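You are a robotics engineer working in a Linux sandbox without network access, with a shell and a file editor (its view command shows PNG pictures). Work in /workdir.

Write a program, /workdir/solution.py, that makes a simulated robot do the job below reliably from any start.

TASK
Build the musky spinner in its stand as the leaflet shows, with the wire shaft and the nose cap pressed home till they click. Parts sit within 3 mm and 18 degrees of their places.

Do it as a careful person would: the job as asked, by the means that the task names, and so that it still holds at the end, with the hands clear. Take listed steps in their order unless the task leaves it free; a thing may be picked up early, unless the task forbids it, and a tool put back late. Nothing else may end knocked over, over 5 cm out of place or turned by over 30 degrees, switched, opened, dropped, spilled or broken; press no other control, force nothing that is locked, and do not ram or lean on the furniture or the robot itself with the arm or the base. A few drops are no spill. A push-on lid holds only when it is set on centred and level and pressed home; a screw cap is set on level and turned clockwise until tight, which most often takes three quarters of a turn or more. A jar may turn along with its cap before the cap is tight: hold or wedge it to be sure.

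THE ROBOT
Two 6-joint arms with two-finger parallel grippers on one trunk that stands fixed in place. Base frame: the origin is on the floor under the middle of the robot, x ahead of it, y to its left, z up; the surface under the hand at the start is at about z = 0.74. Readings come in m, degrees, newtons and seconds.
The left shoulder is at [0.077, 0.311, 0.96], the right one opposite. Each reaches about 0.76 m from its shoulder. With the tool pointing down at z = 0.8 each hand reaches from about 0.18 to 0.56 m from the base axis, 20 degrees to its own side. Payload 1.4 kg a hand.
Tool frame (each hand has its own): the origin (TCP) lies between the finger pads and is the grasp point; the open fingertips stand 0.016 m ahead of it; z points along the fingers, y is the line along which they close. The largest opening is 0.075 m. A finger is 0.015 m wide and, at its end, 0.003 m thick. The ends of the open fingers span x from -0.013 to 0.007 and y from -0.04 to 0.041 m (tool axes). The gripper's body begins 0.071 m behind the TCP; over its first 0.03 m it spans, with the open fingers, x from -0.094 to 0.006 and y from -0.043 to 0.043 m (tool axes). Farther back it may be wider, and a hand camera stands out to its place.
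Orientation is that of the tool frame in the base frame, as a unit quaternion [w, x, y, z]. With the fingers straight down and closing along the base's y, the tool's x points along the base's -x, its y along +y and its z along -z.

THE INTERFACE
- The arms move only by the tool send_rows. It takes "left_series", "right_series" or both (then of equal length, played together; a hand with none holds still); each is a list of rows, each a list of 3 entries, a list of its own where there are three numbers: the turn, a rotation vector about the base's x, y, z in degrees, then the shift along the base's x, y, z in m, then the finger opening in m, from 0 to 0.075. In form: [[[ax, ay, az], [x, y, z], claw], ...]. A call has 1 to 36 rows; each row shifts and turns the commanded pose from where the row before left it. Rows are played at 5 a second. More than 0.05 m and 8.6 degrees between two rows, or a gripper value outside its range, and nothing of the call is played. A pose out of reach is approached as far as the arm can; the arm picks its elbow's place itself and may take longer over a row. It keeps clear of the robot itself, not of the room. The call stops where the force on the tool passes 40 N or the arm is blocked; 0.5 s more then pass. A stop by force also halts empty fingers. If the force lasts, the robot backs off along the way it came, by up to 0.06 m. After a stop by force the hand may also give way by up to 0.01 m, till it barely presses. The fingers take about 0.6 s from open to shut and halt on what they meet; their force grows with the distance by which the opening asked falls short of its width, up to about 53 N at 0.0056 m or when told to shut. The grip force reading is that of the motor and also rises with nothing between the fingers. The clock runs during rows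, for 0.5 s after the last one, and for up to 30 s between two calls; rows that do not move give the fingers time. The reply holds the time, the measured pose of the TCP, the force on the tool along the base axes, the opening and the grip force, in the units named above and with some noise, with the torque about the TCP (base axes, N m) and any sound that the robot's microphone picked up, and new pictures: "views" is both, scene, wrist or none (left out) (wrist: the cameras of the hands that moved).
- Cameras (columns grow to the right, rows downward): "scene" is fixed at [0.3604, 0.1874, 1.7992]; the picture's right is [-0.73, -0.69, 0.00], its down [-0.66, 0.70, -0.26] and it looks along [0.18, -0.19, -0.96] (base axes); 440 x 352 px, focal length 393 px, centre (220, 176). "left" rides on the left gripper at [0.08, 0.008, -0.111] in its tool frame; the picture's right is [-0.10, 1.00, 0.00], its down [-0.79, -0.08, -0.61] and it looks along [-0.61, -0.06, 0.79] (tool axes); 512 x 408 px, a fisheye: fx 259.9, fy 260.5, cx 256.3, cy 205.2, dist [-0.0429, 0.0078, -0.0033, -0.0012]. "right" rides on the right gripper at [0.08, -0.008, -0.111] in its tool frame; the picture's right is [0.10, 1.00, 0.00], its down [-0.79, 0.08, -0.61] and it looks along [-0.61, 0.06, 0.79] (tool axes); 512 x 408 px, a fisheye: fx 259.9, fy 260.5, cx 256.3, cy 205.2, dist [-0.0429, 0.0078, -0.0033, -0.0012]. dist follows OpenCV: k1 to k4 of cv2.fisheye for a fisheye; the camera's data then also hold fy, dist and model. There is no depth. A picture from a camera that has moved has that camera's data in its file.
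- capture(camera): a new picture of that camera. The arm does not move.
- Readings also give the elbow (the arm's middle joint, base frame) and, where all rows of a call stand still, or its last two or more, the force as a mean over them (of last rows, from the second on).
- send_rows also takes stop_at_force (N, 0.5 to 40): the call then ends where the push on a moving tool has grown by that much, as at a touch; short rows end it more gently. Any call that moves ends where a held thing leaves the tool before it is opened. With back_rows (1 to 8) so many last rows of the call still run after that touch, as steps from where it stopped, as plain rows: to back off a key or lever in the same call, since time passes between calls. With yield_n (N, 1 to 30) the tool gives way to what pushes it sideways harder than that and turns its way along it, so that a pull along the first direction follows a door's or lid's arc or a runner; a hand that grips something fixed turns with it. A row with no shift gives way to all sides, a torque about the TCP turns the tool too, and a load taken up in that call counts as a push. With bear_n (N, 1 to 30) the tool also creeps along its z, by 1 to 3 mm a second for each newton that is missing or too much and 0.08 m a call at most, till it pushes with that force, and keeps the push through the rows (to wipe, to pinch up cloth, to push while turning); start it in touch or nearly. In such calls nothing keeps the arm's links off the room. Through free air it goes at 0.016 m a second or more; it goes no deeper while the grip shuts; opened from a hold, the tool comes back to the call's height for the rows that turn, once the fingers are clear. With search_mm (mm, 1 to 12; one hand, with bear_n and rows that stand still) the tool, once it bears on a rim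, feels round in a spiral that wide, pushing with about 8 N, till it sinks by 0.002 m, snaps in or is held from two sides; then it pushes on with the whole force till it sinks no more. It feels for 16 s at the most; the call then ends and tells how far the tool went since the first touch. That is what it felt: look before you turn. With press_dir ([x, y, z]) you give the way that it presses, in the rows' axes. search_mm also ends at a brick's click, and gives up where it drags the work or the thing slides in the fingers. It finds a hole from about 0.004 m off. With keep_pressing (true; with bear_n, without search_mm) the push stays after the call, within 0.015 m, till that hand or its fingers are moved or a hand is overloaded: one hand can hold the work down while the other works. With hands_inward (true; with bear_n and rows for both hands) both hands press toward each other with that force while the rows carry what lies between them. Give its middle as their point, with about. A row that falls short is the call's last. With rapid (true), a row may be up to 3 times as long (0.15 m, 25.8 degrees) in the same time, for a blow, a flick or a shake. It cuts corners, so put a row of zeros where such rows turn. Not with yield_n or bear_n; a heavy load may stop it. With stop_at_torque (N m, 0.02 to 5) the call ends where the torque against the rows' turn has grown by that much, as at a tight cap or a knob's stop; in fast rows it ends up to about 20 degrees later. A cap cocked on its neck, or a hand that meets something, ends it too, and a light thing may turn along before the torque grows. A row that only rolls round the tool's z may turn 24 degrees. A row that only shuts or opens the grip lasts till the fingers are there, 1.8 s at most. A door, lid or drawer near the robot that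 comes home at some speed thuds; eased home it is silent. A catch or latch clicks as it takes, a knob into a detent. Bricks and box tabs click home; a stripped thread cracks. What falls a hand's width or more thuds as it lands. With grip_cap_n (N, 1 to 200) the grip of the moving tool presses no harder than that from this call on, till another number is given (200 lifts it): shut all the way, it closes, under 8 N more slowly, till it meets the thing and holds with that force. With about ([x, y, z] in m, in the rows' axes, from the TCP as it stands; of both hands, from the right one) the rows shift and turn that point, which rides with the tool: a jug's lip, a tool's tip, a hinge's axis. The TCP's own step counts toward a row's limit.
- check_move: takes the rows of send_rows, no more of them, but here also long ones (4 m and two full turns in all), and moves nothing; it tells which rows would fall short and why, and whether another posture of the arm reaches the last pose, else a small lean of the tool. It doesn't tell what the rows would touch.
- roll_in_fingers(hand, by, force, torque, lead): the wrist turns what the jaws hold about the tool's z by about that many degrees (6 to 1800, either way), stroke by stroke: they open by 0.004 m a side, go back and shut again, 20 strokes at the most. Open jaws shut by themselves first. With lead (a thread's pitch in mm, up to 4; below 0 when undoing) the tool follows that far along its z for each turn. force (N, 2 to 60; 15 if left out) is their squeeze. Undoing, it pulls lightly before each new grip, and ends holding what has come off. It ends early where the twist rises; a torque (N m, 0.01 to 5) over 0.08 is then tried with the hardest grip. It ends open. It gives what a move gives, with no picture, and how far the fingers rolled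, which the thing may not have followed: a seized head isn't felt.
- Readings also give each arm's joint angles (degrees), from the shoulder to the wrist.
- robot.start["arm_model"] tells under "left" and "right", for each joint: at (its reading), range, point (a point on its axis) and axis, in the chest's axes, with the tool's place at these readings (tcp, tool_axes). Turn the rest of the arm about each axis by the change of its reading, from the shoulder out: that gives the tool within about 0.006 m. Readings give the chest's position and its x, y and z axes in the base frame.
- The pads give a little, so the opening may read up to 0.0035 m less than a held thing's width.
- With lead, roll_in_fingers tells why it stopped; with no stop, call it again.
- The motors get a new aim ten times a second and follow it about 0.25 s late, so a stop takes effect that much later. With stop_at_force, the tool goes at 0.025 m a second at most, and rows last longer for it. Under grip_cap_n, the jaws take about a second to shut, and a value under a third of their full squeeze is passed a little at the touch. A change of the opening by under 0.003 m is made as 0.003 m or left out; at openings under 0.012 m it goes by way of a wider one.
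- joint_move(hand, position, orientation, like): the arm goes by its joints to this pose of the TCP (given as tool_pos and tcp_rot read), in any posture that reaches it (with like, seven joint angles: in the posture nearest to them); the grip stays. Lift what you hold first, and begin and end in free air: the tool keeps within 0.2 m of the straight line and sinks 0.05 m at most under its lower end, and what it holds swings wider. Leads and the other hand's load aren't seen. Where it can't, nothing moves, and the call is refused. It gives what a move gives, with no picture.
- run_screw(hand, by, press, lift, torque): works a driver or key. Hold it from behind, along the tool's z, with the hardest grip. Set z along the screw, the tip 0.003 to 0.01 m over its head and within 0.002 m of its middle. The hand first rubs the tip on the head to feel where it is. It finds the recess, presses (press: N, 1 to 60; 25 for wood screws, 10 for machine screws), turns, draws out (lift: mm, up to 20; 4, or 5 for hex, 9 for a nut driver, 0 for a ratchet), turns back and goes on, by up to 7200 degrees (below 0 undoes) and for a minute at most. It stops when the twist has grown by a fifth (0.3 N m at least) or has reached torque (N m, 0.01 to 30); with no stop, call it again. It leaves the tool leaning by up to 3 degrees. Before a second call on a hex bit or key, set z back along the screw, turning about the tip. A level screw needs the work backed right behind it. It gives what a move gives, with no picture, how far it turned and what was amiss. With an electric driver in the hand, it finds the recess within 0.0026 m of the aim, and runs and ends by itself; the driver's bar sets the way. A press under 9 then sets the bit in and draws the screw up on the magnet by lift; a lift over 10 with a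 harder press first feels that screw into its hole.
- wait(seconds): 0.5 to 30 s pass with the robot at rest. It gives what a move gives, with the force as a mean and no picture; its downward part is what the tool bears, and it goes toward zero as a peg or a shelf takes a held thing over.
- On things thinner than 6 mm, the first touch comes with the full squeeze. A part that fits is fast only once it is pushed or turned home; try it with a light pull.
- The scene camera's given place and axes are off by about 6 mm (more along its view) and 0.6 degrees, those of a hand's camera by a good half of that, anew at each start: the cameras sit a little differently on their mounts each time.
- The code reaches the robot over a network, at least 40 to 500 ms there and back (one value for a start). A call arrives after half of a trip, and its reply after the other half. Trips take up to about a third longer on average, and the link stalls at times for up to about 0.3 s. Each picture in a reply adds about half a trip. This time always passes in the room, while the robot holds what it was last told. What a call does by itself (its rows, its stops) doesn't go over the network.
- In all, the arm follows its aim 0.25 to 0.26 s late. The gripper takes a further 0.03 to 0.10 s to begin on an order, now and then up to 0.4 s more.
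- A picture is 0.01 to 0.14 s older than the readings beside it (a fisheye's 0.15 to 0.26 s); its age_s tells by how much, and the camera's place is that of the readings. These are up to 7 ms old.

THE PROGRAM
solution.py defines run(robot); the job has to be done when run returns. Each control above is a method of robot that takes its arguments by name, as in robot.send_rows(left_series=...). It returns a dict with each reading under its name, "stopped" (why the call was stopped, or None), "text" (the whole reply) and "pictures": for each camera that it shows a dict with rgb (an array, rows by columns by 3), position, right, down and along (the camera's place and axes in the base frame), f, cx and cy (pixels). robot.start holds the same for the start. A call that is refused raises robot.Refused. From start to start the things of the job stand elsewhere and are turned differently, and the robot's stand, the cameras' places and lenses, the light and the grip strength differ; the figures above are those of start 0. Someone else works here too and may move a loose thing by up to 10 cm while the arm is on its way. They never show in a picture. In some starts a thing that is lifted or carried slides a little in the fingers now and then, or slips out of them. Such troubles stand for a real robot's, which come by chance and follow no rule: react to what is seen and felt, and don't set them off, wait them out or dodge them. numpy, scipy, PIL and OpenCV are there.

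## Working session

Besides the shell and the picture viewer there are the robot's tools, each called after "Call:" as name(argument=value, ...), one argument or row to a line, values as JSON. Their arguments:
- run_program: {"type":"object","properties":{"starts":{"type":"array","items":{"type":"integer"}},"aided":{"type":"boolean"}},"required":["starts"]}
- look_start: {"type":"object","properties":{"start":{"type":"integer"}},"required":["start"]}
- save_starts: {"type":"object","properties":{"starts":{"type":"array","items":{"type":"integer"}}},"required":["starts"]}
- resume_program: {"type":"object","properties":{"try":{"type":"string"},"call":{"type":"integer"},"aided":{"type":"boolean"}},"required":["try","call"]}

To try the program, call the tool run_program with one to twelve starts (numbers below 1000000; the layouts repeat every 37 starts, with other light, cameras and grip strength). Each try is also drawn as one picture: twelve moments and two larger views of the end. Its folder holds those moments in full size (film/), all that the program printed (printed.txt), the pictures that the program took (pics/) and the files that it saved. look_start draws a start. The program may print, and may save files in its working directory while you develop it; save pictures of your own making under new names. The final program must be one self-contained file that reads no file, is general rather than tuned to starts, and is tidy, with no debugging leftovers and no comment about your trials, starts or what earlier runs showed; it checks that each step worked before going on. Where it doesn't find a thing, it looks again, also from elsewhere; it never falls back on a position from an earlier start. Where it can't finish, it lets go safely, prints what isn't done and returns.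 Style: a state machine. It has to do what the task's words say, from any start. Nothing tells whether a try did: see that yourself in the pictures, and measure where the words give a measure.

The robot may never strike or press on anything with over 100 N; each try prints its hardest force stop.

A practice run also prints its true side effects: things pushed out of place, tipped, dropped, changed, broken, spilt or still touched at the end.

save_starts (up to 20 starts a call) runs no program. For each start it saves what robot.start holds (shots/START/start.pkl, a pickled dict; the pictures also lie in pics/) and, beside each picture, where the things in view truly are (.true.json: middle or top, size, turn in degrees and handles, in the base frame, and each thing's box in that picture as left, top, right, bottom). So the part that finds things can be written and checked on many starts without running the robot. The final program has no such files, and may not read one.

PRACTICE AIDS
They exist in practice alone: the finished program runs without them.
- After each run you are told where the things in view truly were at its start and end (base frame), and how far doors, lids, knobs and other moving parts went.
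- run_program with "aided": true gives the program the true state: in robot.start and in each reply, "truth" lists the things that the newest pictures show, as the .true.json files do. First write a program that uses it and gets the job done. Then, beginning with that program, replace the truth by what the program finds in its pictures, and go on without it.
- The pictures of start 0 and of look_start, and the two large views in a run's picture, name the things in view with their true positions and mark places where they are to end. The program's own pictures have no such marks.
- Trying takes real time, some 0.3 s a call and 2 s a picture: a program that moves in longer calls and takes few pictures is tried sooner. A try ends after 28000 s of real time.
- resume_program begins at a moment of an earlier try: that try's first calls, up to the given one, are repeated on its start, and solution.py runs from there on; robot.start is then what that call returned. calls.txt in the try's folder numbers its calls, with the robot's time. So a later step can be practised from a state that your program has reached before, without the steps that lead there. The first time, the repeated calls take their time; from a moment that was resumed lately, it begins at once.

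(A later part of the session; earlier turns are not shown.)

Call:
run_program(
  starts=[127,99,98,74,75,113,77,85,91,102,108,110],
)

```text
start 127: the program ran to its end; ended at 1458 s after 678 calls; force stops 0; side effects: none; picture: runs/040_start127/film.png
truly, at the start (base frame, m): wire stand middle [0.481, -0.046, 0.78], turned 127.0 degrees; silicone skirt middle [0.394, 0.134, 0.773], turned -70.0 degrees; bullet weight middle [0.456, 0.099, 0.774], turned -88.0 degrees; glass bead middle [0.454, -0.161, 0.769], turned -88.0 degrees; brass body middle [0.473, 0.17, 0.776], turned -88.0 degrees; glass bead middle [0.457, -0.231, 0.769], turned -88.0 degrees; large twin spoon middle [0.406, -0.201, 0.775], turned -105.0 degrees; glass bead middle [0.524, -0.159, 0.769], turned -88.0 degrees; glass bead middle [0.527, -0.228, 0.769], turned -88.0 degrees; small twin spoon middle [0.732, -0.008, 0.753], turned -51.0 degrees; wire shaft middle [0.636, 0.1, 0.865], turned -88.0 degrees; nose cap middle [0.535, 0.112, 0.776], turned -88.0 degrees; teal t-shirt middle [0.526, 0.414, 0.779], its own corners (two of the hem, then the upper outer ends) [[0.521, 0.333, 0.746], [0.503, 0.409, 0.745], [0.624, 0.43, 0.745], [0.453, 0.353, 0.747]], the middle of its top edge [0.579, 0.505, 0.746], 17% lying open; shallow basket middle [0.536, 0.405, 0.78], turned 0.0 degrees; folded teal t-shirt middle [0.532, -0.452, 0.792], turned -90.0 degrees; folded teal t-shirt middle [0.536, -0.457, 0.771], turned -89.0 degrees
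truly, at the end (base frame, m): wire stand middle [0.433, 0.0, 0.78], turned 134.0 degrees; silicone skirt middle [0.433, 0.001, 0.847], turned -74.0 degrees; bullet weight middle [0.433, 0.001, 0.882], turned -70.0 degrees; glass bead middle [0.433, 0.001, 0.899], turned -24.0 degrees; brass body middle [0.433, 0.0, 0.918], turned -105.0 degrees; glass bead middle [0.433, 0.001, 0.937], turned -83.0 degrees; large twin spoon middle [0.433, 0.0, 0.932], turned -88.0 degrees; glass bead middle [0.433, 0.001, 0.964], turned -47.0 degrees; glass bead middle [0.433, 0.0, 0.976], turned -35.0 degrees; small twin spoon middle [0.433, 0.0, 0.977], turned -87.0 degrees; wire shaft middle [0.433, 0.0, 0.903], turned -100.0 degrees; nose cap middle [0.433, 0.0, 1.015], turned -91.0 degrees; teal t-shirt middle [0.526, 0.414, 0.779], its own corners (two of the hem, then the upper outer ends) [[0.521, 0.333, 0.746], [0.503, 0.409, 0.745], [0.624, 0.43, 0.745], [0.453, 0.353, 0.747]], the middle of its top edge [0.579, 0.505, 0.746], 17% lying open; folded teal t-shirt middle [0.532, -0.452, 0.792], turned -90.0 degrees; shallow basket middle [0.536, 0.405, 0.78], turned 0.0 degrees; folded teal t-shirt middle [0.536, -0.457, 0.771], turned -89.0 degrees
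offer: the small twin spoon cannot be brought to the stand
offer: the small twin spoon cannot be brought to the stand
offer: the small twin spoon cannot be brought to the stand
The spinner is built.

start 99: the program ran to its end; ended at 1304 s after 580 calls; force stops 0; side effects: none; picture: runs/040_start99/film.png
truly, at the start (base frame, m): wire stand middle [0.364, 0.142, 0.78], turned 16.0 degrees; silicone skirt middle [0.272, 0.355, 0.773], turned -160.0 degrees; bullet weight middle [0.303, 0.253, 0.774], turned -90.0 degrees; glass bead middle [0.294, -0.007, 0.769], turned -90.0 degrees; brass body middle [0.323, 0.323, 0.776], turned -90.0 degrees; glass bead middle [0.295, -0.077, 0.769], turned -90.0 degrees; large twin spoon middle [0.56, -0.088, 0.759], turned -178.0 degrees; glass bead middle [0.364, -0.007, 0.769], turned -90.0 degrees; glass bead middle [0.365, -0.077, 0.769], turned -90.0 degrees; small twin spoon middle [0.476, 0.174, 0.76], turned -120.0 degrees; wire shaft middle [0.483, 0.249, 0.865], turned -90.0 degrees; nose cap middle [0.383, 0.263, 0.776], turned -90.0 degrees; spinner kit board middle [0.394, 0.123, 0.77], turned -90.0 degrees; folded teal t-shirt middle [0.382, -0.302, 0.792], turned -90.0 degrees; folded teal t-shirt middle [0.386, -0.307, 0.771], turned -89.0 degrees; folded teal t-shirt middle [0.389, -0.303, 0.75], turned -91.0 degrees
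truly, at the end (base frame, m): wire stand middle [0.383, 0.072, 0.78], turned 18.0 degrees; silicone skirt middle [0.383, 0.072, 0.847], turned 167.0 degrees; bullet weight middle [0.383, 0.071, 0.882], turned -106.0 degrees; glass bead middle [0.383, 0.071, 0.899], turned -50.0 degrees; brass body middle [0.383, 0.072, 0.918], turned 177.0 degrees; glass bead middle [0.384, 0.071, 0.937], turned -41.0 degrees; large twin spoon middle [0.383, 0.072, 0.932], turned -94.0 degrees; glass bead middle [0.383, 0.072, 0.964], turned -90.0 degrees; glass bead middle [0.384, 0.072, 0.976], turned -68.0 degrees; small twin spoon middle [0.383, 0.072, 0.977], turned 88.0 degrees; wire shaft middle [0.383, 0.072, 0.903], turned -122.0 degrees; nose cap middle [0.383, 0.072, 1.015], turned -80.0 degrees; folded teal t-shirt middle [0.382, -0.302, 0.792], turned -90.0 degrees; folded teal t-shirt middle [0.386, -0.307, 0.771], turned -89.0 degrees; folded teal t-shirt middle [0.389, -0.303, 0.75], turned -91.0 degrees; teal t-shirt middle [0.376, 0.564, 0.779], its own corners (two of the hem, then the upper outer ends) [[0.371, 0.483, 0.746], [0.353, 0.559, 0.745], [0.474, 0.58, 0.745], [0.303, 0.503, 0.747]], the middle of its top edge [0.429, 0.655, 0.746], 17% lying open
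set_down: stopped in row 10 (left hand): the held thing left the tool; the commanded pose is now the measured one
The spinner is built.

start 98: the program ran to its end; ended at 1319 s after 557 calls; force stops 0; side effects: none; picture: runs/040_start98/film.png
truly, at the start (base frame, m): wire stand middle [0.431, 0.125, 0.78], turned 81.0 degrees; silicone skirt middle [0.442, 0.38, 0.773], turned -123.0 degrees; bullet weight middle [0.398, 0.259, 0.774], turned -90.0 degrees; glass bead middle [0.389, -0.001, 0.769], turned -90.0 degrees; brass body middle [0.418, 0.329, 0.776], turned -90.0 degrees; glass bead middle [0.389, -0.071, 0.769], turned -90.0 degrees; large twin spoon middle [0.537, -0.092, 0.775], turned 29.0 degrees; glass bead middle [0.459, -0.001, 0.769], turned -90.0 degrees; glass bead middle [0.459, -0.071, 0.769], turned -90.0 degrees; small twin spoon middle [0.596, 0.083, 0.76], turned 134.0 degrees; wire shaft middle [0.578, 0.254, 0.865], turned -90.0 degrees; nose cap middle [0.478, 0.269, 0.776], turned -90.0 degrees; spinner kit board middle [0.489, 0.129, 0.77], turned -90.0 degrees; folded teal t-shirt middle [0.482, -0.302, 0.792], turned -90.0 degrees; folded teal t-shirt middle [0.486, -0.307, 0.771], turned -89.0 degrees; folded teal t-shirt middle [0.489, -0.303, 0.75], turned -91.0 degrees
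truly, at the end (base frame, m): wire stand middle [0.391, 0.082, 0.78], turned 81.0 degrees; silicone skirt middle [0.39, 0.082, 0.847], turned -174.0 degrees; bullet weight middle [0.391, 0.083, 0.882], turned -92.0 degrees; glass bead middle [0.391, 0.082, 0.899], turned -61.0 degrees; brass body middle [0.391, 0.082, 0.918], turned -100.0 degrees; glass bead middle [0.39, 0.082, 0.937], turned -40.0 degrees; large twin spoon middle [0.391, 0.082, 0.932], turned -90.0 degrees; glass bead middle [0.391, 0.082, 0.964], turned -69.0 degrees; glass bead middle [0.391, 0.083, 0.976], turned -51.0 degrees; small twin spoon middle [0.391, 0.082, 0.977], turned -89.0 degrees; wire shaft middle [0.391, 0.082, 0.903], turned -150.0 degrees; nose cap middle [0.391, 0.082, 1.015], turned -82.0 degrees; folded teal t-shirt middle [0.482, -0.302, 0.792], turned -90.0 degrees; folded teal t-shirt middle [0.486, -0.307, 0.771], turned -89.0 degrees; folded teal t-shirt middle [0.489, -0.303, 0.75], turned -91.0 degrees; teal t-shirt middle [0.476, 0.564, 0.779], its own corners (two of the hem, then the upper outer ends) [[0.471, 0.483, 0.746], [0.453, 0.559, 0.745], [0.574, 0.58, 0.745], [0.403, 0.503, 0.747]], the middle of its top edge [0.529, 0.655, 0.746], 17% lying open
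choose: the small twin spoon is not where it was
The spinner is built.

start 74: the program ran to its end; ended at 1398 s after 581 calls; force stops 0; side effects: none; picture: runs/040_start74/film.png
truly, at the start (base frame, m): wire stand middle [0.464, 0.028, 0.78], turned 106.0 degrees; silicone skirt middle [0.463, 0.35, 0.773], turned 39.0 degrees; bullet weight middle [0.451, 0.201, 0.774], turned -87.0 degrees; glass bead middle [0.455, -0.059, 0.769], turned -87.0 degrees; brass body middle [0.467, 0.272, 0.776], turned -87.0 degrees; glass bead middle [0.459, -0.129, 0.769], turned -87.0 degrees; large twin spoon middle [0.712, -0.172, 0.77], turned 167.0 degrees; glass bead middle [0.525, -0.055, 0.769], turned -87.0 degrees; glass bead middle [0.529, -0.125, 0.769], turned -87.0 degrees; small twin spoon middle [0.492, 0.128, 0.76], turned -110.0 degrees; wire shaft middle [0.631, 0.206, 0.865], turned -87.0 degrees; nose cap middle [0.53, 0.215, 0.776], turned -87.0 degrees; teal t-shirt middle [0.526, 0.514, 0.779], its own corners (two of the hem, then the upper outer ends) [[0.521, 0.433, 0.746], [0.503, 0.509, 0.745], [0.624, 0.53, 0.745], [0.453, 0.453, 0.747]], the middle of its top edge [0.579, 0.605, 0.746], 17% lying open; shallow basket middle [0.536, 0.505, 0.78], turned 0.0 degrees; folded teal t-shirt middle [0.532, -0.352, 0.792], turned -90.0 degrees; folded teal t-shirt middle [0.536, -0.357, 0.771], turned -89.0 degrees
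truly, at the end (base frame, m): wire stand middle [0.464, 0.028, 0.78], turned 106.0 degrees; silicone skirt middle [0.464, 0.028, 0.847], turned -69.0 degrees; bullet weight middle [0.464, 0.029, 0.882], turned -101.0 degrees; glass bead middle [0.464, 0.029, 0.899], turned -60.0 degrees; brass body middle [0.464, 0.029, 0.918], turned -151.0 degrees; glass bead middle [0.464, 0.029, 0.937], turned -36.0 degrees; large twin spoon middle [0.464, 0.029, 0.932], turned 93.0 degrees; glass bead middle [0.464, 0.029, 0.964], turned -70.0 degrees; glass bead middle [0.464, 0.029, 0.976], turned -57.0 degrees; small twin spoon middle [0.464, 0.028, 0.977], turned -86.0 degrees; wire shaft middle [0.464, 0.028, 0.903], turned -88.0 degrees; nose cap middle [0.464, 0.028, 1.015], turned -87.0 degrees; folded teal t-shirt middle [0.532, -0.352, 0.792], turned -90.0 degrees; folded teal t-shirt middle [0.536, -0.357, 0.771], turned -89.0 degrees; teal t-shirt middle [0.526, 0.514, 0.779], its own corners (two of the hem, then the upper outer ends) [[0.521, 0.433, 0.746], [0.503, 0.509, 0.745], [0.624, 0.53, 0.745], [0.453, 0.453, 0.747]], the middle of its top edge [0.579, 0.605, 0.746], 17% lying open; folded teal t-shirt middle [0.539, -0.353, 0.75], turned -91.0 degrees
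choose: the large twin spoon is not where it was
The spinner is built.

start 75: the program ran to its end; ended at 1577 s after 671 calls; force stops 0; side effects: none; picture: runs/040_start75/film.png
truly, at the start (base frame, m): wire stand middle [0.476, -0.031, 0.78], turned 92.0 degrees; silicone skirt middle [0.446, 0.266, 0.773], turned -154.0 degrees; bullet weight middle [0.396, 0.154, 0.774], turned -91.0 degrees; glass bead middle [0.38, -0.106, 0.769], turned -91.0 degrees; brass body middle [0.418, 0.223, 0.776], turned -91.0 degrees; glass bead middle [0.378, -0.176, 0.769], turned -91.0 degrees; large twin spoon middle [0.587, -0.205, 0.775], turned -117.0 degrees; glass bead middle [0.45, -0.107, 0.769], turned -91.0 degrees; glass bead middle [0.448, -0.177, 0.769], turned -91.0 degrees; small twin spoon middle [0.419, 0.152, 0.76], turned -171.0 degrees; wire shaft middle [0.576, 0.145, 0.865], turned -91.0 degrees; nose cap middle [0.476, 0.162, 0.776], turned -91.0 degrees; spinner kit board middle [0.483, 0.022, 0.77], turned -91.0 degrees; folded teal t-shirt middle [0.482, -0.402, 0.792], turned -90.0 degrees; folded teal t-shirt middle [0.487, -0.407, 0.771], turned -89.0 degrees; folded teal t-shirt middle [0.489, -0.403, 0.75], turned -91.0 degrees
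truly, at the end (base frame, m): wire stand middle [0.394, 0.007, 0.78], turned 87.0 degrees; silicone skirt middle [0.393, 0.007, 0.847], turned 164.0 degrees; bullet weight middle [0.394, 0.007, 0.882], turned -101.0 degrees; glass bead middle [0.394, 0.007, 0.899], turned -104.0 degrees; brass body middle [0.394, 0.007, 0.918], turned -150.0 degrees; glass bead middle [0.453, -0.093, 0.755], turned -48.0 degrees; large twin spoon middle [0.58, -0.202, 0.773], turned -117.0 degrees; glass bead middle [0.45, -0.107, 0.769], turned -91.0 degrees; glass bead middle [0.448, -0.177, 0.769], turned -91.0 degrees; small twin spoon middle [0.49, 0.261, 0.76], turned 113.0 degrees; wire shaft middle [0.394, 0.007, 0.903], turned -72.0 degrees; nose cap middle [0.476, 0.162, 0.776], turned -91.0 degrees; folded teal t-shirt middle [0.482, -0.402, 0.792], turned -90.0 degrees; folded teal t-shirt middle [0.487, -0.407, 0.771], turned -89.0 degrees; teal t-shirt middle [0.476, 0.464, 0.779], its own corners (two of the hem, then the upper outer ends) [[0.471, 0.383, 0.746], [0.453, 0.459, 0.745], [0.574, 0.481, 0.745], [0.403, 0.403, 0.747]], the middle of its top edge [0.529, 0.556, 0.746], 17% lying open; folded teal t-shirt middle [0.489, -0.403, 0.75], turned -91.0 degrees
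check: the first red bead is not on the stand
thread: the first red bead does not go on
thread: the first red bead does not go on
thread: the first red bead does not go on
check: the green bead is not on the stand
fetch: the green bead is not where it was
choose: the green bead cannot be taken
choose: the green bead cannot be taken
choose: the green bead cannot be taken
choose: the green bead cannot be taken
choose: the green bead cannot be taken
choose: the green bead cannot be taken
Not done; still to be built in: green bead, large twin spoon, white bead, second red bead, small twin spoon, nose cap

start 113: the program ran to its end; ended at 1227 s after 552 calls; force stops 0; side effects: none; picture: runs/040_start113/film.png
truly, at the start (base frame, m): wire stand middle [0.441, 0.127, 0.78], turned -51.0 degrees; silicone skirt middle [0.588, 0.397, 0.773], turned -109.0 degrees; bullet weight middle [0.394, 0.255, 0.774], turned -92.0 degrees; glass bead middle [0.377, -0.004, 0.769], turned -92.0 degrees; brass body middle [0.416, 0.325, 0.776], turned -92.0 degrees; glass bead middle [0.375, -0.074, 0.769], turned -92.0 degrees; large twin spoon middle [0.581, -0.124, 0.775], turned -47.0 degrees; glass bead middle [0.447, -0.006, 0.769], turned -92.0 degrees; glass bead middle [0.445, -0.076, 0.769], turned -92.0 degrees; small twin spoon middle [0.642, 0.003, 0.756], turned 160.0 degrees; wire shaft middle [0.574, 0.245, 0.865], turned -92.0 degrees; nose cap middle [0.474, 0.263, 0.776], turned -92.0 degrees; teal t-shirt middle [0.476, 0.564, 0.779], its own corners (two of the hem, then the upper outer ends) [[0.471, 0.483, 0.746], [0.453, 0.559, 0.745], [0.574, 0.58, 0.745], [0.403, 0.503, 0.747]], the middle of its top edge [0.529, 0.655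, 0.746], 17% lying open; folded teal t-shirt middle [0.482, -0.302, 0.792], turned -90.0 degrees; shallow basket middle [0.486, 0.555, 0.78], turned 0.0 degrees; folded teal t-shirt middle [0.486, -0.307, 0.771], turned -89.0 degrees
truly, at the end (base frame, m): wire stand middle [0.396, 0.069, 0.78], turned -44.0 degrees; silicone skirt middle [0.396, 0.069, 0.847], turned 144.0 degrees; bullet weight middle [0.395, 0.069, 0.882], turned -94.0 degrees; glass bead middle [0.396, 0.069, 0.899], turned -68.0 degrees; brass body middle [0.395, 0.069, 0.918], turned -172.0 degrees; glass bead middle [0.396, 0.069, 0.937], turned -61.0 degrees; large twin spoon middle [0.396, 0.069, 0.932], turned -91.0 degrees; glass bead middle [0.396, 0.069, 0.964], turned -91.0 degrees; glass bead middle [0.396, 0.069, 0.976], turned -65.0 degrees; small twin spoon middle [0.396, 0.068, 0.977], turned 91.0 degrees; wire shaft middle [0.396, 0.069, 0.903], turned -123.0 degrees; nose cap middle [0.396, 0.069, 1.015], turned -83.0 degrees; folded teal t-shirt middle [0.482, -0.302, 0.792], turned -90.0 degrees; folded teal t-shirt middle [0.486, -0.307, 0.771], turned -89.0 degrees; folded teal t-shirt middle [0.489, -0.303, 0.75], turned -91.0 degrees; teal t-shirt middle [0.476, 0.564, 0.779], its own corners (two of the hem, then the upper outer ends) [[0.471, 0.483, 0.746], [0.453, 0.559, 0.745], [0.574, 0.58, 0.745], [0.403, 0.503, 0.747]], the middle of its top edge [0.529, 0.655, 0.746], 17% lying open
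The spinner is built.

start 77: the program ran to its end; ended at 1131 s after 556 calls; force stops 0; side effects: none; picture: runs/040_start77/film.png
truly, at the start (base frame, m): wire stand middle [0.438, 0.122, 0.78], turned 89.0 degrees; silicone skirt middle [0.663, 0.339, 0.773], turned 176.0 degrees; bullet weight middle [0.404, 0.274, 0.774], turned -92.0 degrees; glass bead middle [0.384, 0.015, 0.769], turned -92.0 degrees; brass body middle [0.427, 0.343, 0.776], turned -92.0 degrees; glass bead middle [0.381, -0.055, 0.769], turned -92.0 degrees; large twin spoon middle [0.508, -0.058, 0.775], turned 115.0 degrees; glass bead middle [0.454, 0.012, 0.769], turned -92.0 degrees; glass bead middle [0.451, -0.058, 0.769], turned -92.0 degrees; small twin spoon middle [0.557, 0.079, 0.76], turned -36.0 degrees; wire shaft middle [0.584, 0.262, 0.865], turned -92.0 degrees; nose cap middle [0.485, 0.281, 0.776], turned -92.0 degrees; folded teal t-shirt middle [0.482, -0.302, 0.792], turned -90.0 degrees; teal t-shirt middle [0.476, 0.564, 0.779], its own corners (two of the hem, then the upper outer ends) [[0.471, 0.483, 0.746], [0.453, 0.559, 0.745], [0.574, 0.58, 0.745], [0.403, 0.503, 0.747]], the middle of its top edge [0.529, 0.655, 0.746], 17% lying open; folded teal t-shirt middle [0.486, -0.307, 0.771], turned -89.0 degrees; shallow basket middle [0.486, 0.555, 0.78], turned 0.0 degrees
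truly, at the end (base frame, m): wire stand middle [0.381, 0.101, 0.78], turned 90.0 degrees; silicone skirt middle [0.38, 0.101, 0.847], turned 124.0 degrees; bullet weight middle [0.381, 0.1, 0.882], turned -161.0 degrees; glass bead middle [0.38, 0.1, 0.899], turned -69.0 degrees; large twin spoon middle [0.38, 0.101, 0.932], turned 86.0 degrees; small twin spoon middle [0.381, 0.1, 0.977], turned -93.0 degrees; wire shaft middle [0.381, 0.101, 0.903], turned -124.0 degrees; nose cap middle [0.381, 0.101, 1.015], turned -83.0 degrees; folded teal t-shirt middle [0.482, -0.302, 0.792], turned -90.0 degrees; folded teal t-shirt middle [0.486, -0.307, 0.771], turned -89.0 degrees; folded teal t-shirt middle [0.489, -0.303, 0.75], turned -91.0 degrees; teal t-shirt middle [0.476, 0.564, 0.779], its own corners (two of the hem, then the upper outer ends) [[0.471, 0.483, 0.746], [0.453, 0.559, 0.745], [0.574, 0.58, 0.745], [0.403, 0.503, 0.747]], the middle of its top edge [0.529, 0.655, 0.746], 17% lying open; shallow basket middle [0.486, 0.555, 0.78], turned 0.0 degrees; spinner kit board middle [0.489, 0.14, 0.77], turned -92.0 degrees
The spinner is built.

start 85: the program ran to its end; ended at 1369 s after 613 calls; force stops 0; side effects: none; picture: runs/040_start85/film.png
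truly, at the start (base frame, m): wire stand middle [0.399, 0.103, 0.78], turned -60.0 degrees; silicone skirt middle [0.498, 0.318, 0.773], turned -34.0 degrees; bullet weight middle [0.385, 0.256, 0.774], turned -90.0 degrees; glass bead middle [0.376, -0.004, 0.769], turned -90.0 degrees; brass body middle [0.404, 0.326, 0.776], turned -90.0 degrees; glass bead middle [0.377, -0.074, 0.769], turned -90.0 degrees; large twin spoon middle [0.571, -0.105, 0.775], turned -134.0 degrees; glass bead middle [0.446, -0.004, 0.769], turned -90.0 degrees; glass bead middle [0.447, -0.074, 0.769], turned -90.0 degrees; small twin spoon middle [0.669, 0.156, 0.753], turned -28.0 degrees; wire shaft middle [0.565, 0.252, 0.865], turned -90.0 degrees; nose cap middle [0.465, 0.267, 0.776], turned -90.0 degrees; teal t-shirt middle [0.476, 0.564, 0.779], its own corners (two of the hem, then the upper outer ends) [[0.471, 0.483, 0.746], [0.453, 0.559, 0.745], [0.574, 0.581, 0.745], [0.403, 0.503, 0.747]], the middle of its top edge [0.529, 0.656, 0.746], 17% lying open; folded teal t-shirt middle [0.482, -0.302, 0.792], turned -90.0 degrees; shallow basket middle [0.486, 0.555, 0.78], turned 0.0 degrees; folded teal t-shirt middle [0.487, -0.307, 0.771], turned -89.0 degrees
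truly, at the end (base frame, m): wire stand middle [0.398, 0.104, 0.78], turned -60.0 degrees; silicone skirt middle [0.397, 0.104, 0.847], turned -49.0 degrees; bullet weight middle [0.397, 0.104, 0.882], turned -91.0 degrees; glass bead middle [0.397, 0.103, 0.899], turned -68.0 degrees; brass body middle [0.398, 0.104, 0.918], turned -170.0 degrees; glass bead middle [0.398, 0.103, 0.937], turned -79.0 degrees; large twin spoon middle [0.397, 0.104, 0.932], turned -89.0 degrees; glass bead middle [0.397, 0.104, 0.964], turned -77.0 degrees; glass bead middle [0.397, 0.104, 0.976], turned -63.0 degrees; small twin spoon middle [0.397, 0.104, 0.977], turned -88.0 degrees; wire shaft middle [0.398, 0.104, 0.903], turned -112.0 degrees; nose cap middle [0.398, 0.104, 1.015], turned -80.0 degrees; folded teal t-shirt middle [0.482, -0.302, 0.792], turned -90.0 degrees; folded teal t-shirt middle [0.487, -0.307, 0.771], turned -89.0 degrees; folded teal t-shirt middle [0.489, -0.303, 0.75], turned -91.0 degrees; teal t-shirt middle [0.476, 0.564, 0.779], its own corners (two of the hem, then the upper outer ends) [[0.471, 0.483, 0.746], [0.453, 0.559, 0.745], [0.574, 0.581, 0.745], [0.403, 0.503, 0.747]], the middle of its top edge [0.529, 0.656, 0.746], 17% lying open
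set_down: stopped in row 21 (left hand): the held thing left the tool; the commanded pose is now the measured one
fetch: the small twin spoon is not between the fingers
The spinner is built.

start 91: the program ran to its end; ended at 1392 s after 601 calls; force stops 0; side effects: none; picture: runs/040_start91/film.png
truly, at the start (base frame, m): wire stand middle [0.55, 0.156, 0.78], turned -153.0 degrees; silicone skirt middle [0.474, 0.324, 0.773], turned -98.0 degrees; bullet weight middle [0.388, 0.265, 0.774], turned -89.0 degrees; glass bead middle [0.381, 0.005, 0.769], turned -89.0 degrees; brass body middle [0.408, 0.335, 0.776], turned -89.0 degrees; glass bead middle [0.382, -0.065, 0.769], turned -89.0 degrees; large twin spoon middle [0.352, 0.18, 0.775], turned 163.0 degrees; glass bead middle [0.451, 0.006, 0.769], turned -89.0 degrees; glass bead middle [0.452, -0.064, 0.769], turned -89.0 degrees; small twin spoon middle [0.662, 0.284, 0.755], turned 62.0 degrees; wire shaft middle [0.568, 0.262, 0.865], turned -89.0 degrees; nose cap middle [0.468, 0.276, 0.776], turned -89.0 degrees; spinner kit board middle [0.48, 0.136, 0.77], turned -89.0 degrees; folded teal t-shirt middle [0.482, -0.302, 0.792], turned -90.0 degrees; folded teal t-shirt middle [0.487, -0.307, 0.771], turned -89.0 degrees; folded teal t-shirt middle [0.489, -0.303, 0.75], turned -91.0 degrees
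truly, at the end (base frame, m): wire stand middle [0.399, 0.078, 0.78], turned -149.0 degrees; silicone skirt middle [0.399, 0.078, 0.847], turned -117.0 degrees; bullet weight middle [0.399, 0.078, 0.882], turned -105.0 degrees; glass bead middle [0.399, 0.078, 0.899], turned -63.0 degrees; brass body middle [0.4, 0.078, 0.918], turned -114.0 degrees; glass bead middle [0.399, 0.078, 0.937], turned -90.0 degrees; large twin spoon middle [0.399, 0.078, 0.932], turned -89.0 degrees; glass bead middle [0.399, 0.078, 0.964], turned -78.0 degrees; glass bead middle [0.399, 0.078, 0.976], turned -51.0 degrees; small twin spoon middle [0.4, 0.078, 0.977], turned -87.0 degrees; wire shaft middle [0.399, 0.078, 0.903], turned -111.0 degrees; nose cap middle [0.399, 0.078, 1.015], turned -80.0 degrees; folded teal t-shirt middle [0.482, -0.302, 0.792], turned -90.0 degrees; folded teal t-shirt middle [0.487, -0.307, 0.771], turned -89.0 degrees; folded teal t-shirt middle [0.489, -0.303, 0.75], turned -91.0 degrees; teal t-shirt middle [0.476, 0.564, 0.779], its own corners (two of the hem, then the upper outer ends) [[0.471, 0.483, 0.746], [0.453, 0.559, 0.745], [0.574, 0.581, 0.745], [0.403, 0.503, 0.747]], the middle of its top edge [0.529, 0.656, 0.746], 17% lying open
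press: the stand does not show where it should
fetch: the small twin spoon is not where it was
The spinner is built.

start 102: the program ran to its end; ended at 1301 s after 545 calls; force stops 0; side effects: none; picture: runs/040_start102/film.png
truly, at the start (base frame, m): wire stand middle [0.475, 0.105, 0.78], turned -48.0 degrees; silicone skirt middle [0.63, 0.346, 0.773], turned -131.0 degrees; bullet weight middle [0.395, 0.258, 0.774], turned -90.0 degrees; glass bead middle [0.385, -0.002, 0.769], turned -90.0 degrees; brass body middle [0.415, 0.328, 0.776], turned -90.0 degrees; glass bead middle [0.385, -0.072, 0.769], turned -90.0 degrees; large twin spoon middle [0.534, -0.148, 0.759], turned -100.0 degrees; glass bead middle [0.455, -0.002, 0.769], turned -90.0 degrees; glass bead middle [0.455, -0.072, 0.769], turned -90.0 degrees; small twin spoon middle [0.473, -0.041, 0.76], turned 81.0 degrees; wire shaft middle [0.575, 0.253, 0.865], turned -90.0 degrees; nose cap middle [0.475, 0.268, 0.776], turned -90.0 degrees; teal t-shirt middle [0.476, 0.564, 0.779], its own corners (two of the hem, then the upper outer ends) [[0.471, 0.483, 0.746], [0.453, 0.559, 0.745], [0.574, 0.581, 0.745], [0.403, 0.503, 0.747]], the middle of its top edge [0.529, 0.656, 0.746], 17% lying open; folded teal t-shirt middle [0.482, -0.302, 0.792], turned -90.0 degrees; shallow basket middle [0.486, 0.555, 0.78], turned 0.0 degrees; folded teal t-shirt middle [0.487, -0.307, 0.771], turned -89.0 degrees
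truly, at the end (base frame, m): wire stand middle [0.401, 0.073, 0.78], turned -43.0 degrees; silicone skirt middle [0.401, 0.074, 0.847], turned -160.0 degrees; bullet weight middle [0.401, 0.073, 0.882], turned -108.0 degrees; glass bead middle [0.402, 0.073, 0.899], turned -62.0 degrees; brass body middle [0.401, 0.073, 0.918], turned 180.0 degrees; glass bead middle [0.401, 0.074, 0.937], turned -67.0 degrees; large twin spoon middle [0.402, 0.073, 0.932], turned -89.0 degrees; glass bead middle [0.401, 0.073, 0.964], turned -90.0 degrees; glass bead middle [0.401, 0.074, 0.976], turned -51.0 degrees; small twin spoon middle [0.402, 0.073, 0.977], turned -87.0 degrees; wire shaft middle [0.401, 0.073, 0.903], turned -122.0 degrees; nose cap middle [0.401, 0.073, 1.015], turned -85.0 degrees; folded teal t-shirt middle [0.482, -0.302, 0.792], turned -90.0 degrees; folded teal t-shirt middle [0.487, -0.307, 0.771], turned -89.0 degrees; folded teal t-shirt middle [0.489, -0.303, 0.75], turned -91.0 degrees; teal t-shirt middle [0.476, 0.564, 0.779], its own corners (two of the hem, then the upper outer ends) [[0.471, 0.483, 0.746], [0.453, 0.559, 0.745], [0.574, 0.581, 0.745], [0.403, 0.503, 0.747]], the middle of its top edge [0.529, 0.656, 0.746], 17% lying open
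The spinner is built.

start 108: the program ran to its end; ended at 1667 s after 830 calls; force stops 0; side effects: none; picture: runs/040_start108/film.png
truly, at the start (base frame, m): wire stand middle [0.484, -0.021, 0.78], turned -28.0 degrees; silicone skirt middle [0.586, 0.211, 0.773], turned -132.0 degrees; bullet weight middle [0.457, 0.124, 0.774], turned -91.0 degrees; glass bead middle [0.444, -0.136, 0.769], turned -91.0 degrees; brass body middle [0.478, 0.194, 0.776], turned -91.0 degrees; glass bead middle [0.444, -0.205, 0.769], turned -68.0 degrees; large twin spoon middle [0.431, -0.223, 0.764], turned 96.0 degrees; glass bead middle [0.514, -0.136, 0.769], turned -91.0 degrees; glass bead middle [0.513, -0.206, 0.769], turned -91.0 degrees; small twin spoon middle [0.708, -0.017, 0.756], turned 7.0 degrees; wire shaft middle [0.637, 0.117, 0.865], turned -91.0 degrees; nose cap middle [0.537, 0.133, 0.776], turned -91.0 degrees; teal t-shirt middle [0.526, 0.414, 0.779], its own corners (two of the hem, then the upper outer ends) [[0.521, 0.333, 0.746], [0.503, 0.409, 0.745], [0.624, 0.43, 0.745], [0.453, 0.353, 0.747]], the middle of its top edge [0.579, 0.505, 0.746], 17% lying open; shallow basket middle [0.536, 0.405, 0.78], turned 0.0 degrees; folded teal t-shirt middle [0.532, -0.452, 0.792], turned -90.0 degrees; folded teal t-shirt middle [0.536, -0.457, 0.771], turned -89.0 degrees
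truly, at the end (base frame, m): wire stand middle [0.484, -0.021, 0.78], turned -28.0 degrees; silicone skirt middle [0.483, -0.021, 0.847], turned -156.0 degrees; bullet weight middle [0.483, -0.021, 0.882], turned -132.0 degrees; glass bead middle [0.484, -0.02, 0.899], turned -113.0 degrees; brass body middle [0.484, -0.021, 0.918], turned -141.0 degrees; glass bead middle [0.483, -0.021, 0.937], turned -63.0 degrees; large twin spoon middle [0.483, -0.021, 0.932], turned 90.0 degrees; glass bead middle [0.484, -0.02, 0.964], turned -99.0 degrees; glass bead middle [0.483, -0.021, 0.976], turned -61.0 degrees; small twin spoon middle [0.484, -0.02, 0.977], turned 89.0 degrees; wire shaft middle [0.484, -0.021, 0.903], turned -103.0 degrees; nose cap middle [0.484, -0.021, 1.015], turned -101.0 degrees; folded teal t-shirt middle [0.532, -0.452, 0.792], turned -90.0 degrees; teal t-shirt middle [0.526, 0.414, 0.779], its own corners (two of the hem, then the upper outer ends) [[0.521, 0.333, 0.746], [0.503, 0.409, 0.745], [0.624, 0.43, 0.745], [0.453, 0.353, 0.747]], the middle of its top edge [0.579, 0.505, 0.746], 17% lying open; folded teal t-shirt middle [0.536, -0.457, 0.771], turned -89.0 degrees; shallow basket middle [0.536, 0.405, 0.78], turned 0.0 degrees
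thread: the bullet weight does not go on
check: the large twin spoon is not on the stand
release: the left arm cannot reach
The spinner is built.

start 110: the program ran to its end; ended at 1156 s after 530 calls; force stops 0; side effects: none; picture: runs/040_start110/film.png
truly, at the start (base frame, m): wire stand middle [0.54, 0.122, 0.78], turned -8.0 degrees; silicone skirt middle [0.429, 0.288, 0.773], turned 58.0 degrees; bullet weight middle [0.459, 0.219, 0.774], turned -92.0 degrees; glass bead middle [0.44, -0.041, 0.769], turned -92.0 degrees; brass body middle [0.481, 0.288, 0.776], turned -92.0 degrees; glass bead middle [0.438, -0.111, 0.769], turned -92.0 degrees; large twin spoon middle [0.533, -0.2, 0.757], turned -135.0 degrees; glass bead middle [0.51, -0.043, 0.769], turned -92.0 degrees; glass bead middle [0.508, -0.113, 0.769], turned -92.0 degrees; small twin spoon middle [0.553, 0.008, 0.76], turned 44.0 degrees; wire shaft middle [0.638, 0.208, 0.865], turned -92.0 degrees; nose cap middle [0.539, 0.226, 0.776], turned -92.0 degrees; teal t-shirt middle [0.526, 0.514, 0.779], its own corners (two of the hem, then the upper outer ends) [[0.521, 0.434, 0.746], [0.503, 0.509, 0.745], [0.624, 0.531, 0.745], [0.453, 0.453, 0.747]], the middle of its top edge [0.579, 0.606, 0.746], 17% lying open; folded teal t-shirt middle [0.532, -0.352, 0.792], turned -90.0 degrees; shallow basket middle [0.536, 0.505, 0.78], turned 0.0 degrees; folded teal t-shirt middle [0.537, -0.357, 0.771], turned -89.0 degrees
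truly, at the end (base frame, m): wire stand middle [0.428, 0.042, 0.78], turned 0.0 degrees; silicone skirt middle [0.428, 0.042, 0.847], turned 58.0 degrees; bullet weight middle [0.428, 0.041, 0.882], turned -141.0 degrees; glass bead middle [0.428, 0.041, 0.899], turned -53.0 degrees; brass body middle [0.428, 0.041, 0.918], turned -101.0 degrees; glass bead middle [0.428, 0.042, 0.937], turned -42.0 degrees; large twin spoon middle [0.428, 0.042, 0.932], turned -92.0 degrees; glass bead middle [0.428, 0.042, 0.964], turned -70.0 degrees; glass bead middle [0.428, 0.041, 0.976], turned -59.0 degrees; small twin spoon middle [0.428, 0.042, 0.977], turned -91.0 degrees; wire shaft middle [0.428, 0.042, 0.903], turned -104.0 degrees; nose cap middle [0.428, 0.042, 1.015], turned -89.0 degrees; folded teal t-shirt middle [0.532, -0.352, 0.792], turned -90.0 degrees; folded teal t-shirt middle [0.537, -0.357, 0.771], turned -89.0 degrees; folded teal t-shirt middle [0.539, -0.353, 0.75], turned -91.0 degrees; teal t-shirt middle [0.526, 0.514, 0.779], its own corners (two of the hem, then the upper outer ends) [[0.521, 0.434, 0.746], [0.503, 0.509, 0.745], [0.624, 0.531, 0.745], [0.453, 0.453, 0.747]], the middle of its top edge [0.579, 0.606, 0.746], 17% lying open
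The spinner is built.
```

```bash
cd /workdir; ls; wc -l src/*.py
```

```text
__pycache__
build.sh
dev
go.sh
lg.sh
pics
runs
shots
solution.py
src
start0
tab.py
   169 src/a_geom.py
   185 src/b_shapes.py
   331 src/c_vision.py
   458 src/d_hand.py
   511 src/e_bench.py
   314 src/f_plan.py
   473 src/g_job.py
  2441 total
```

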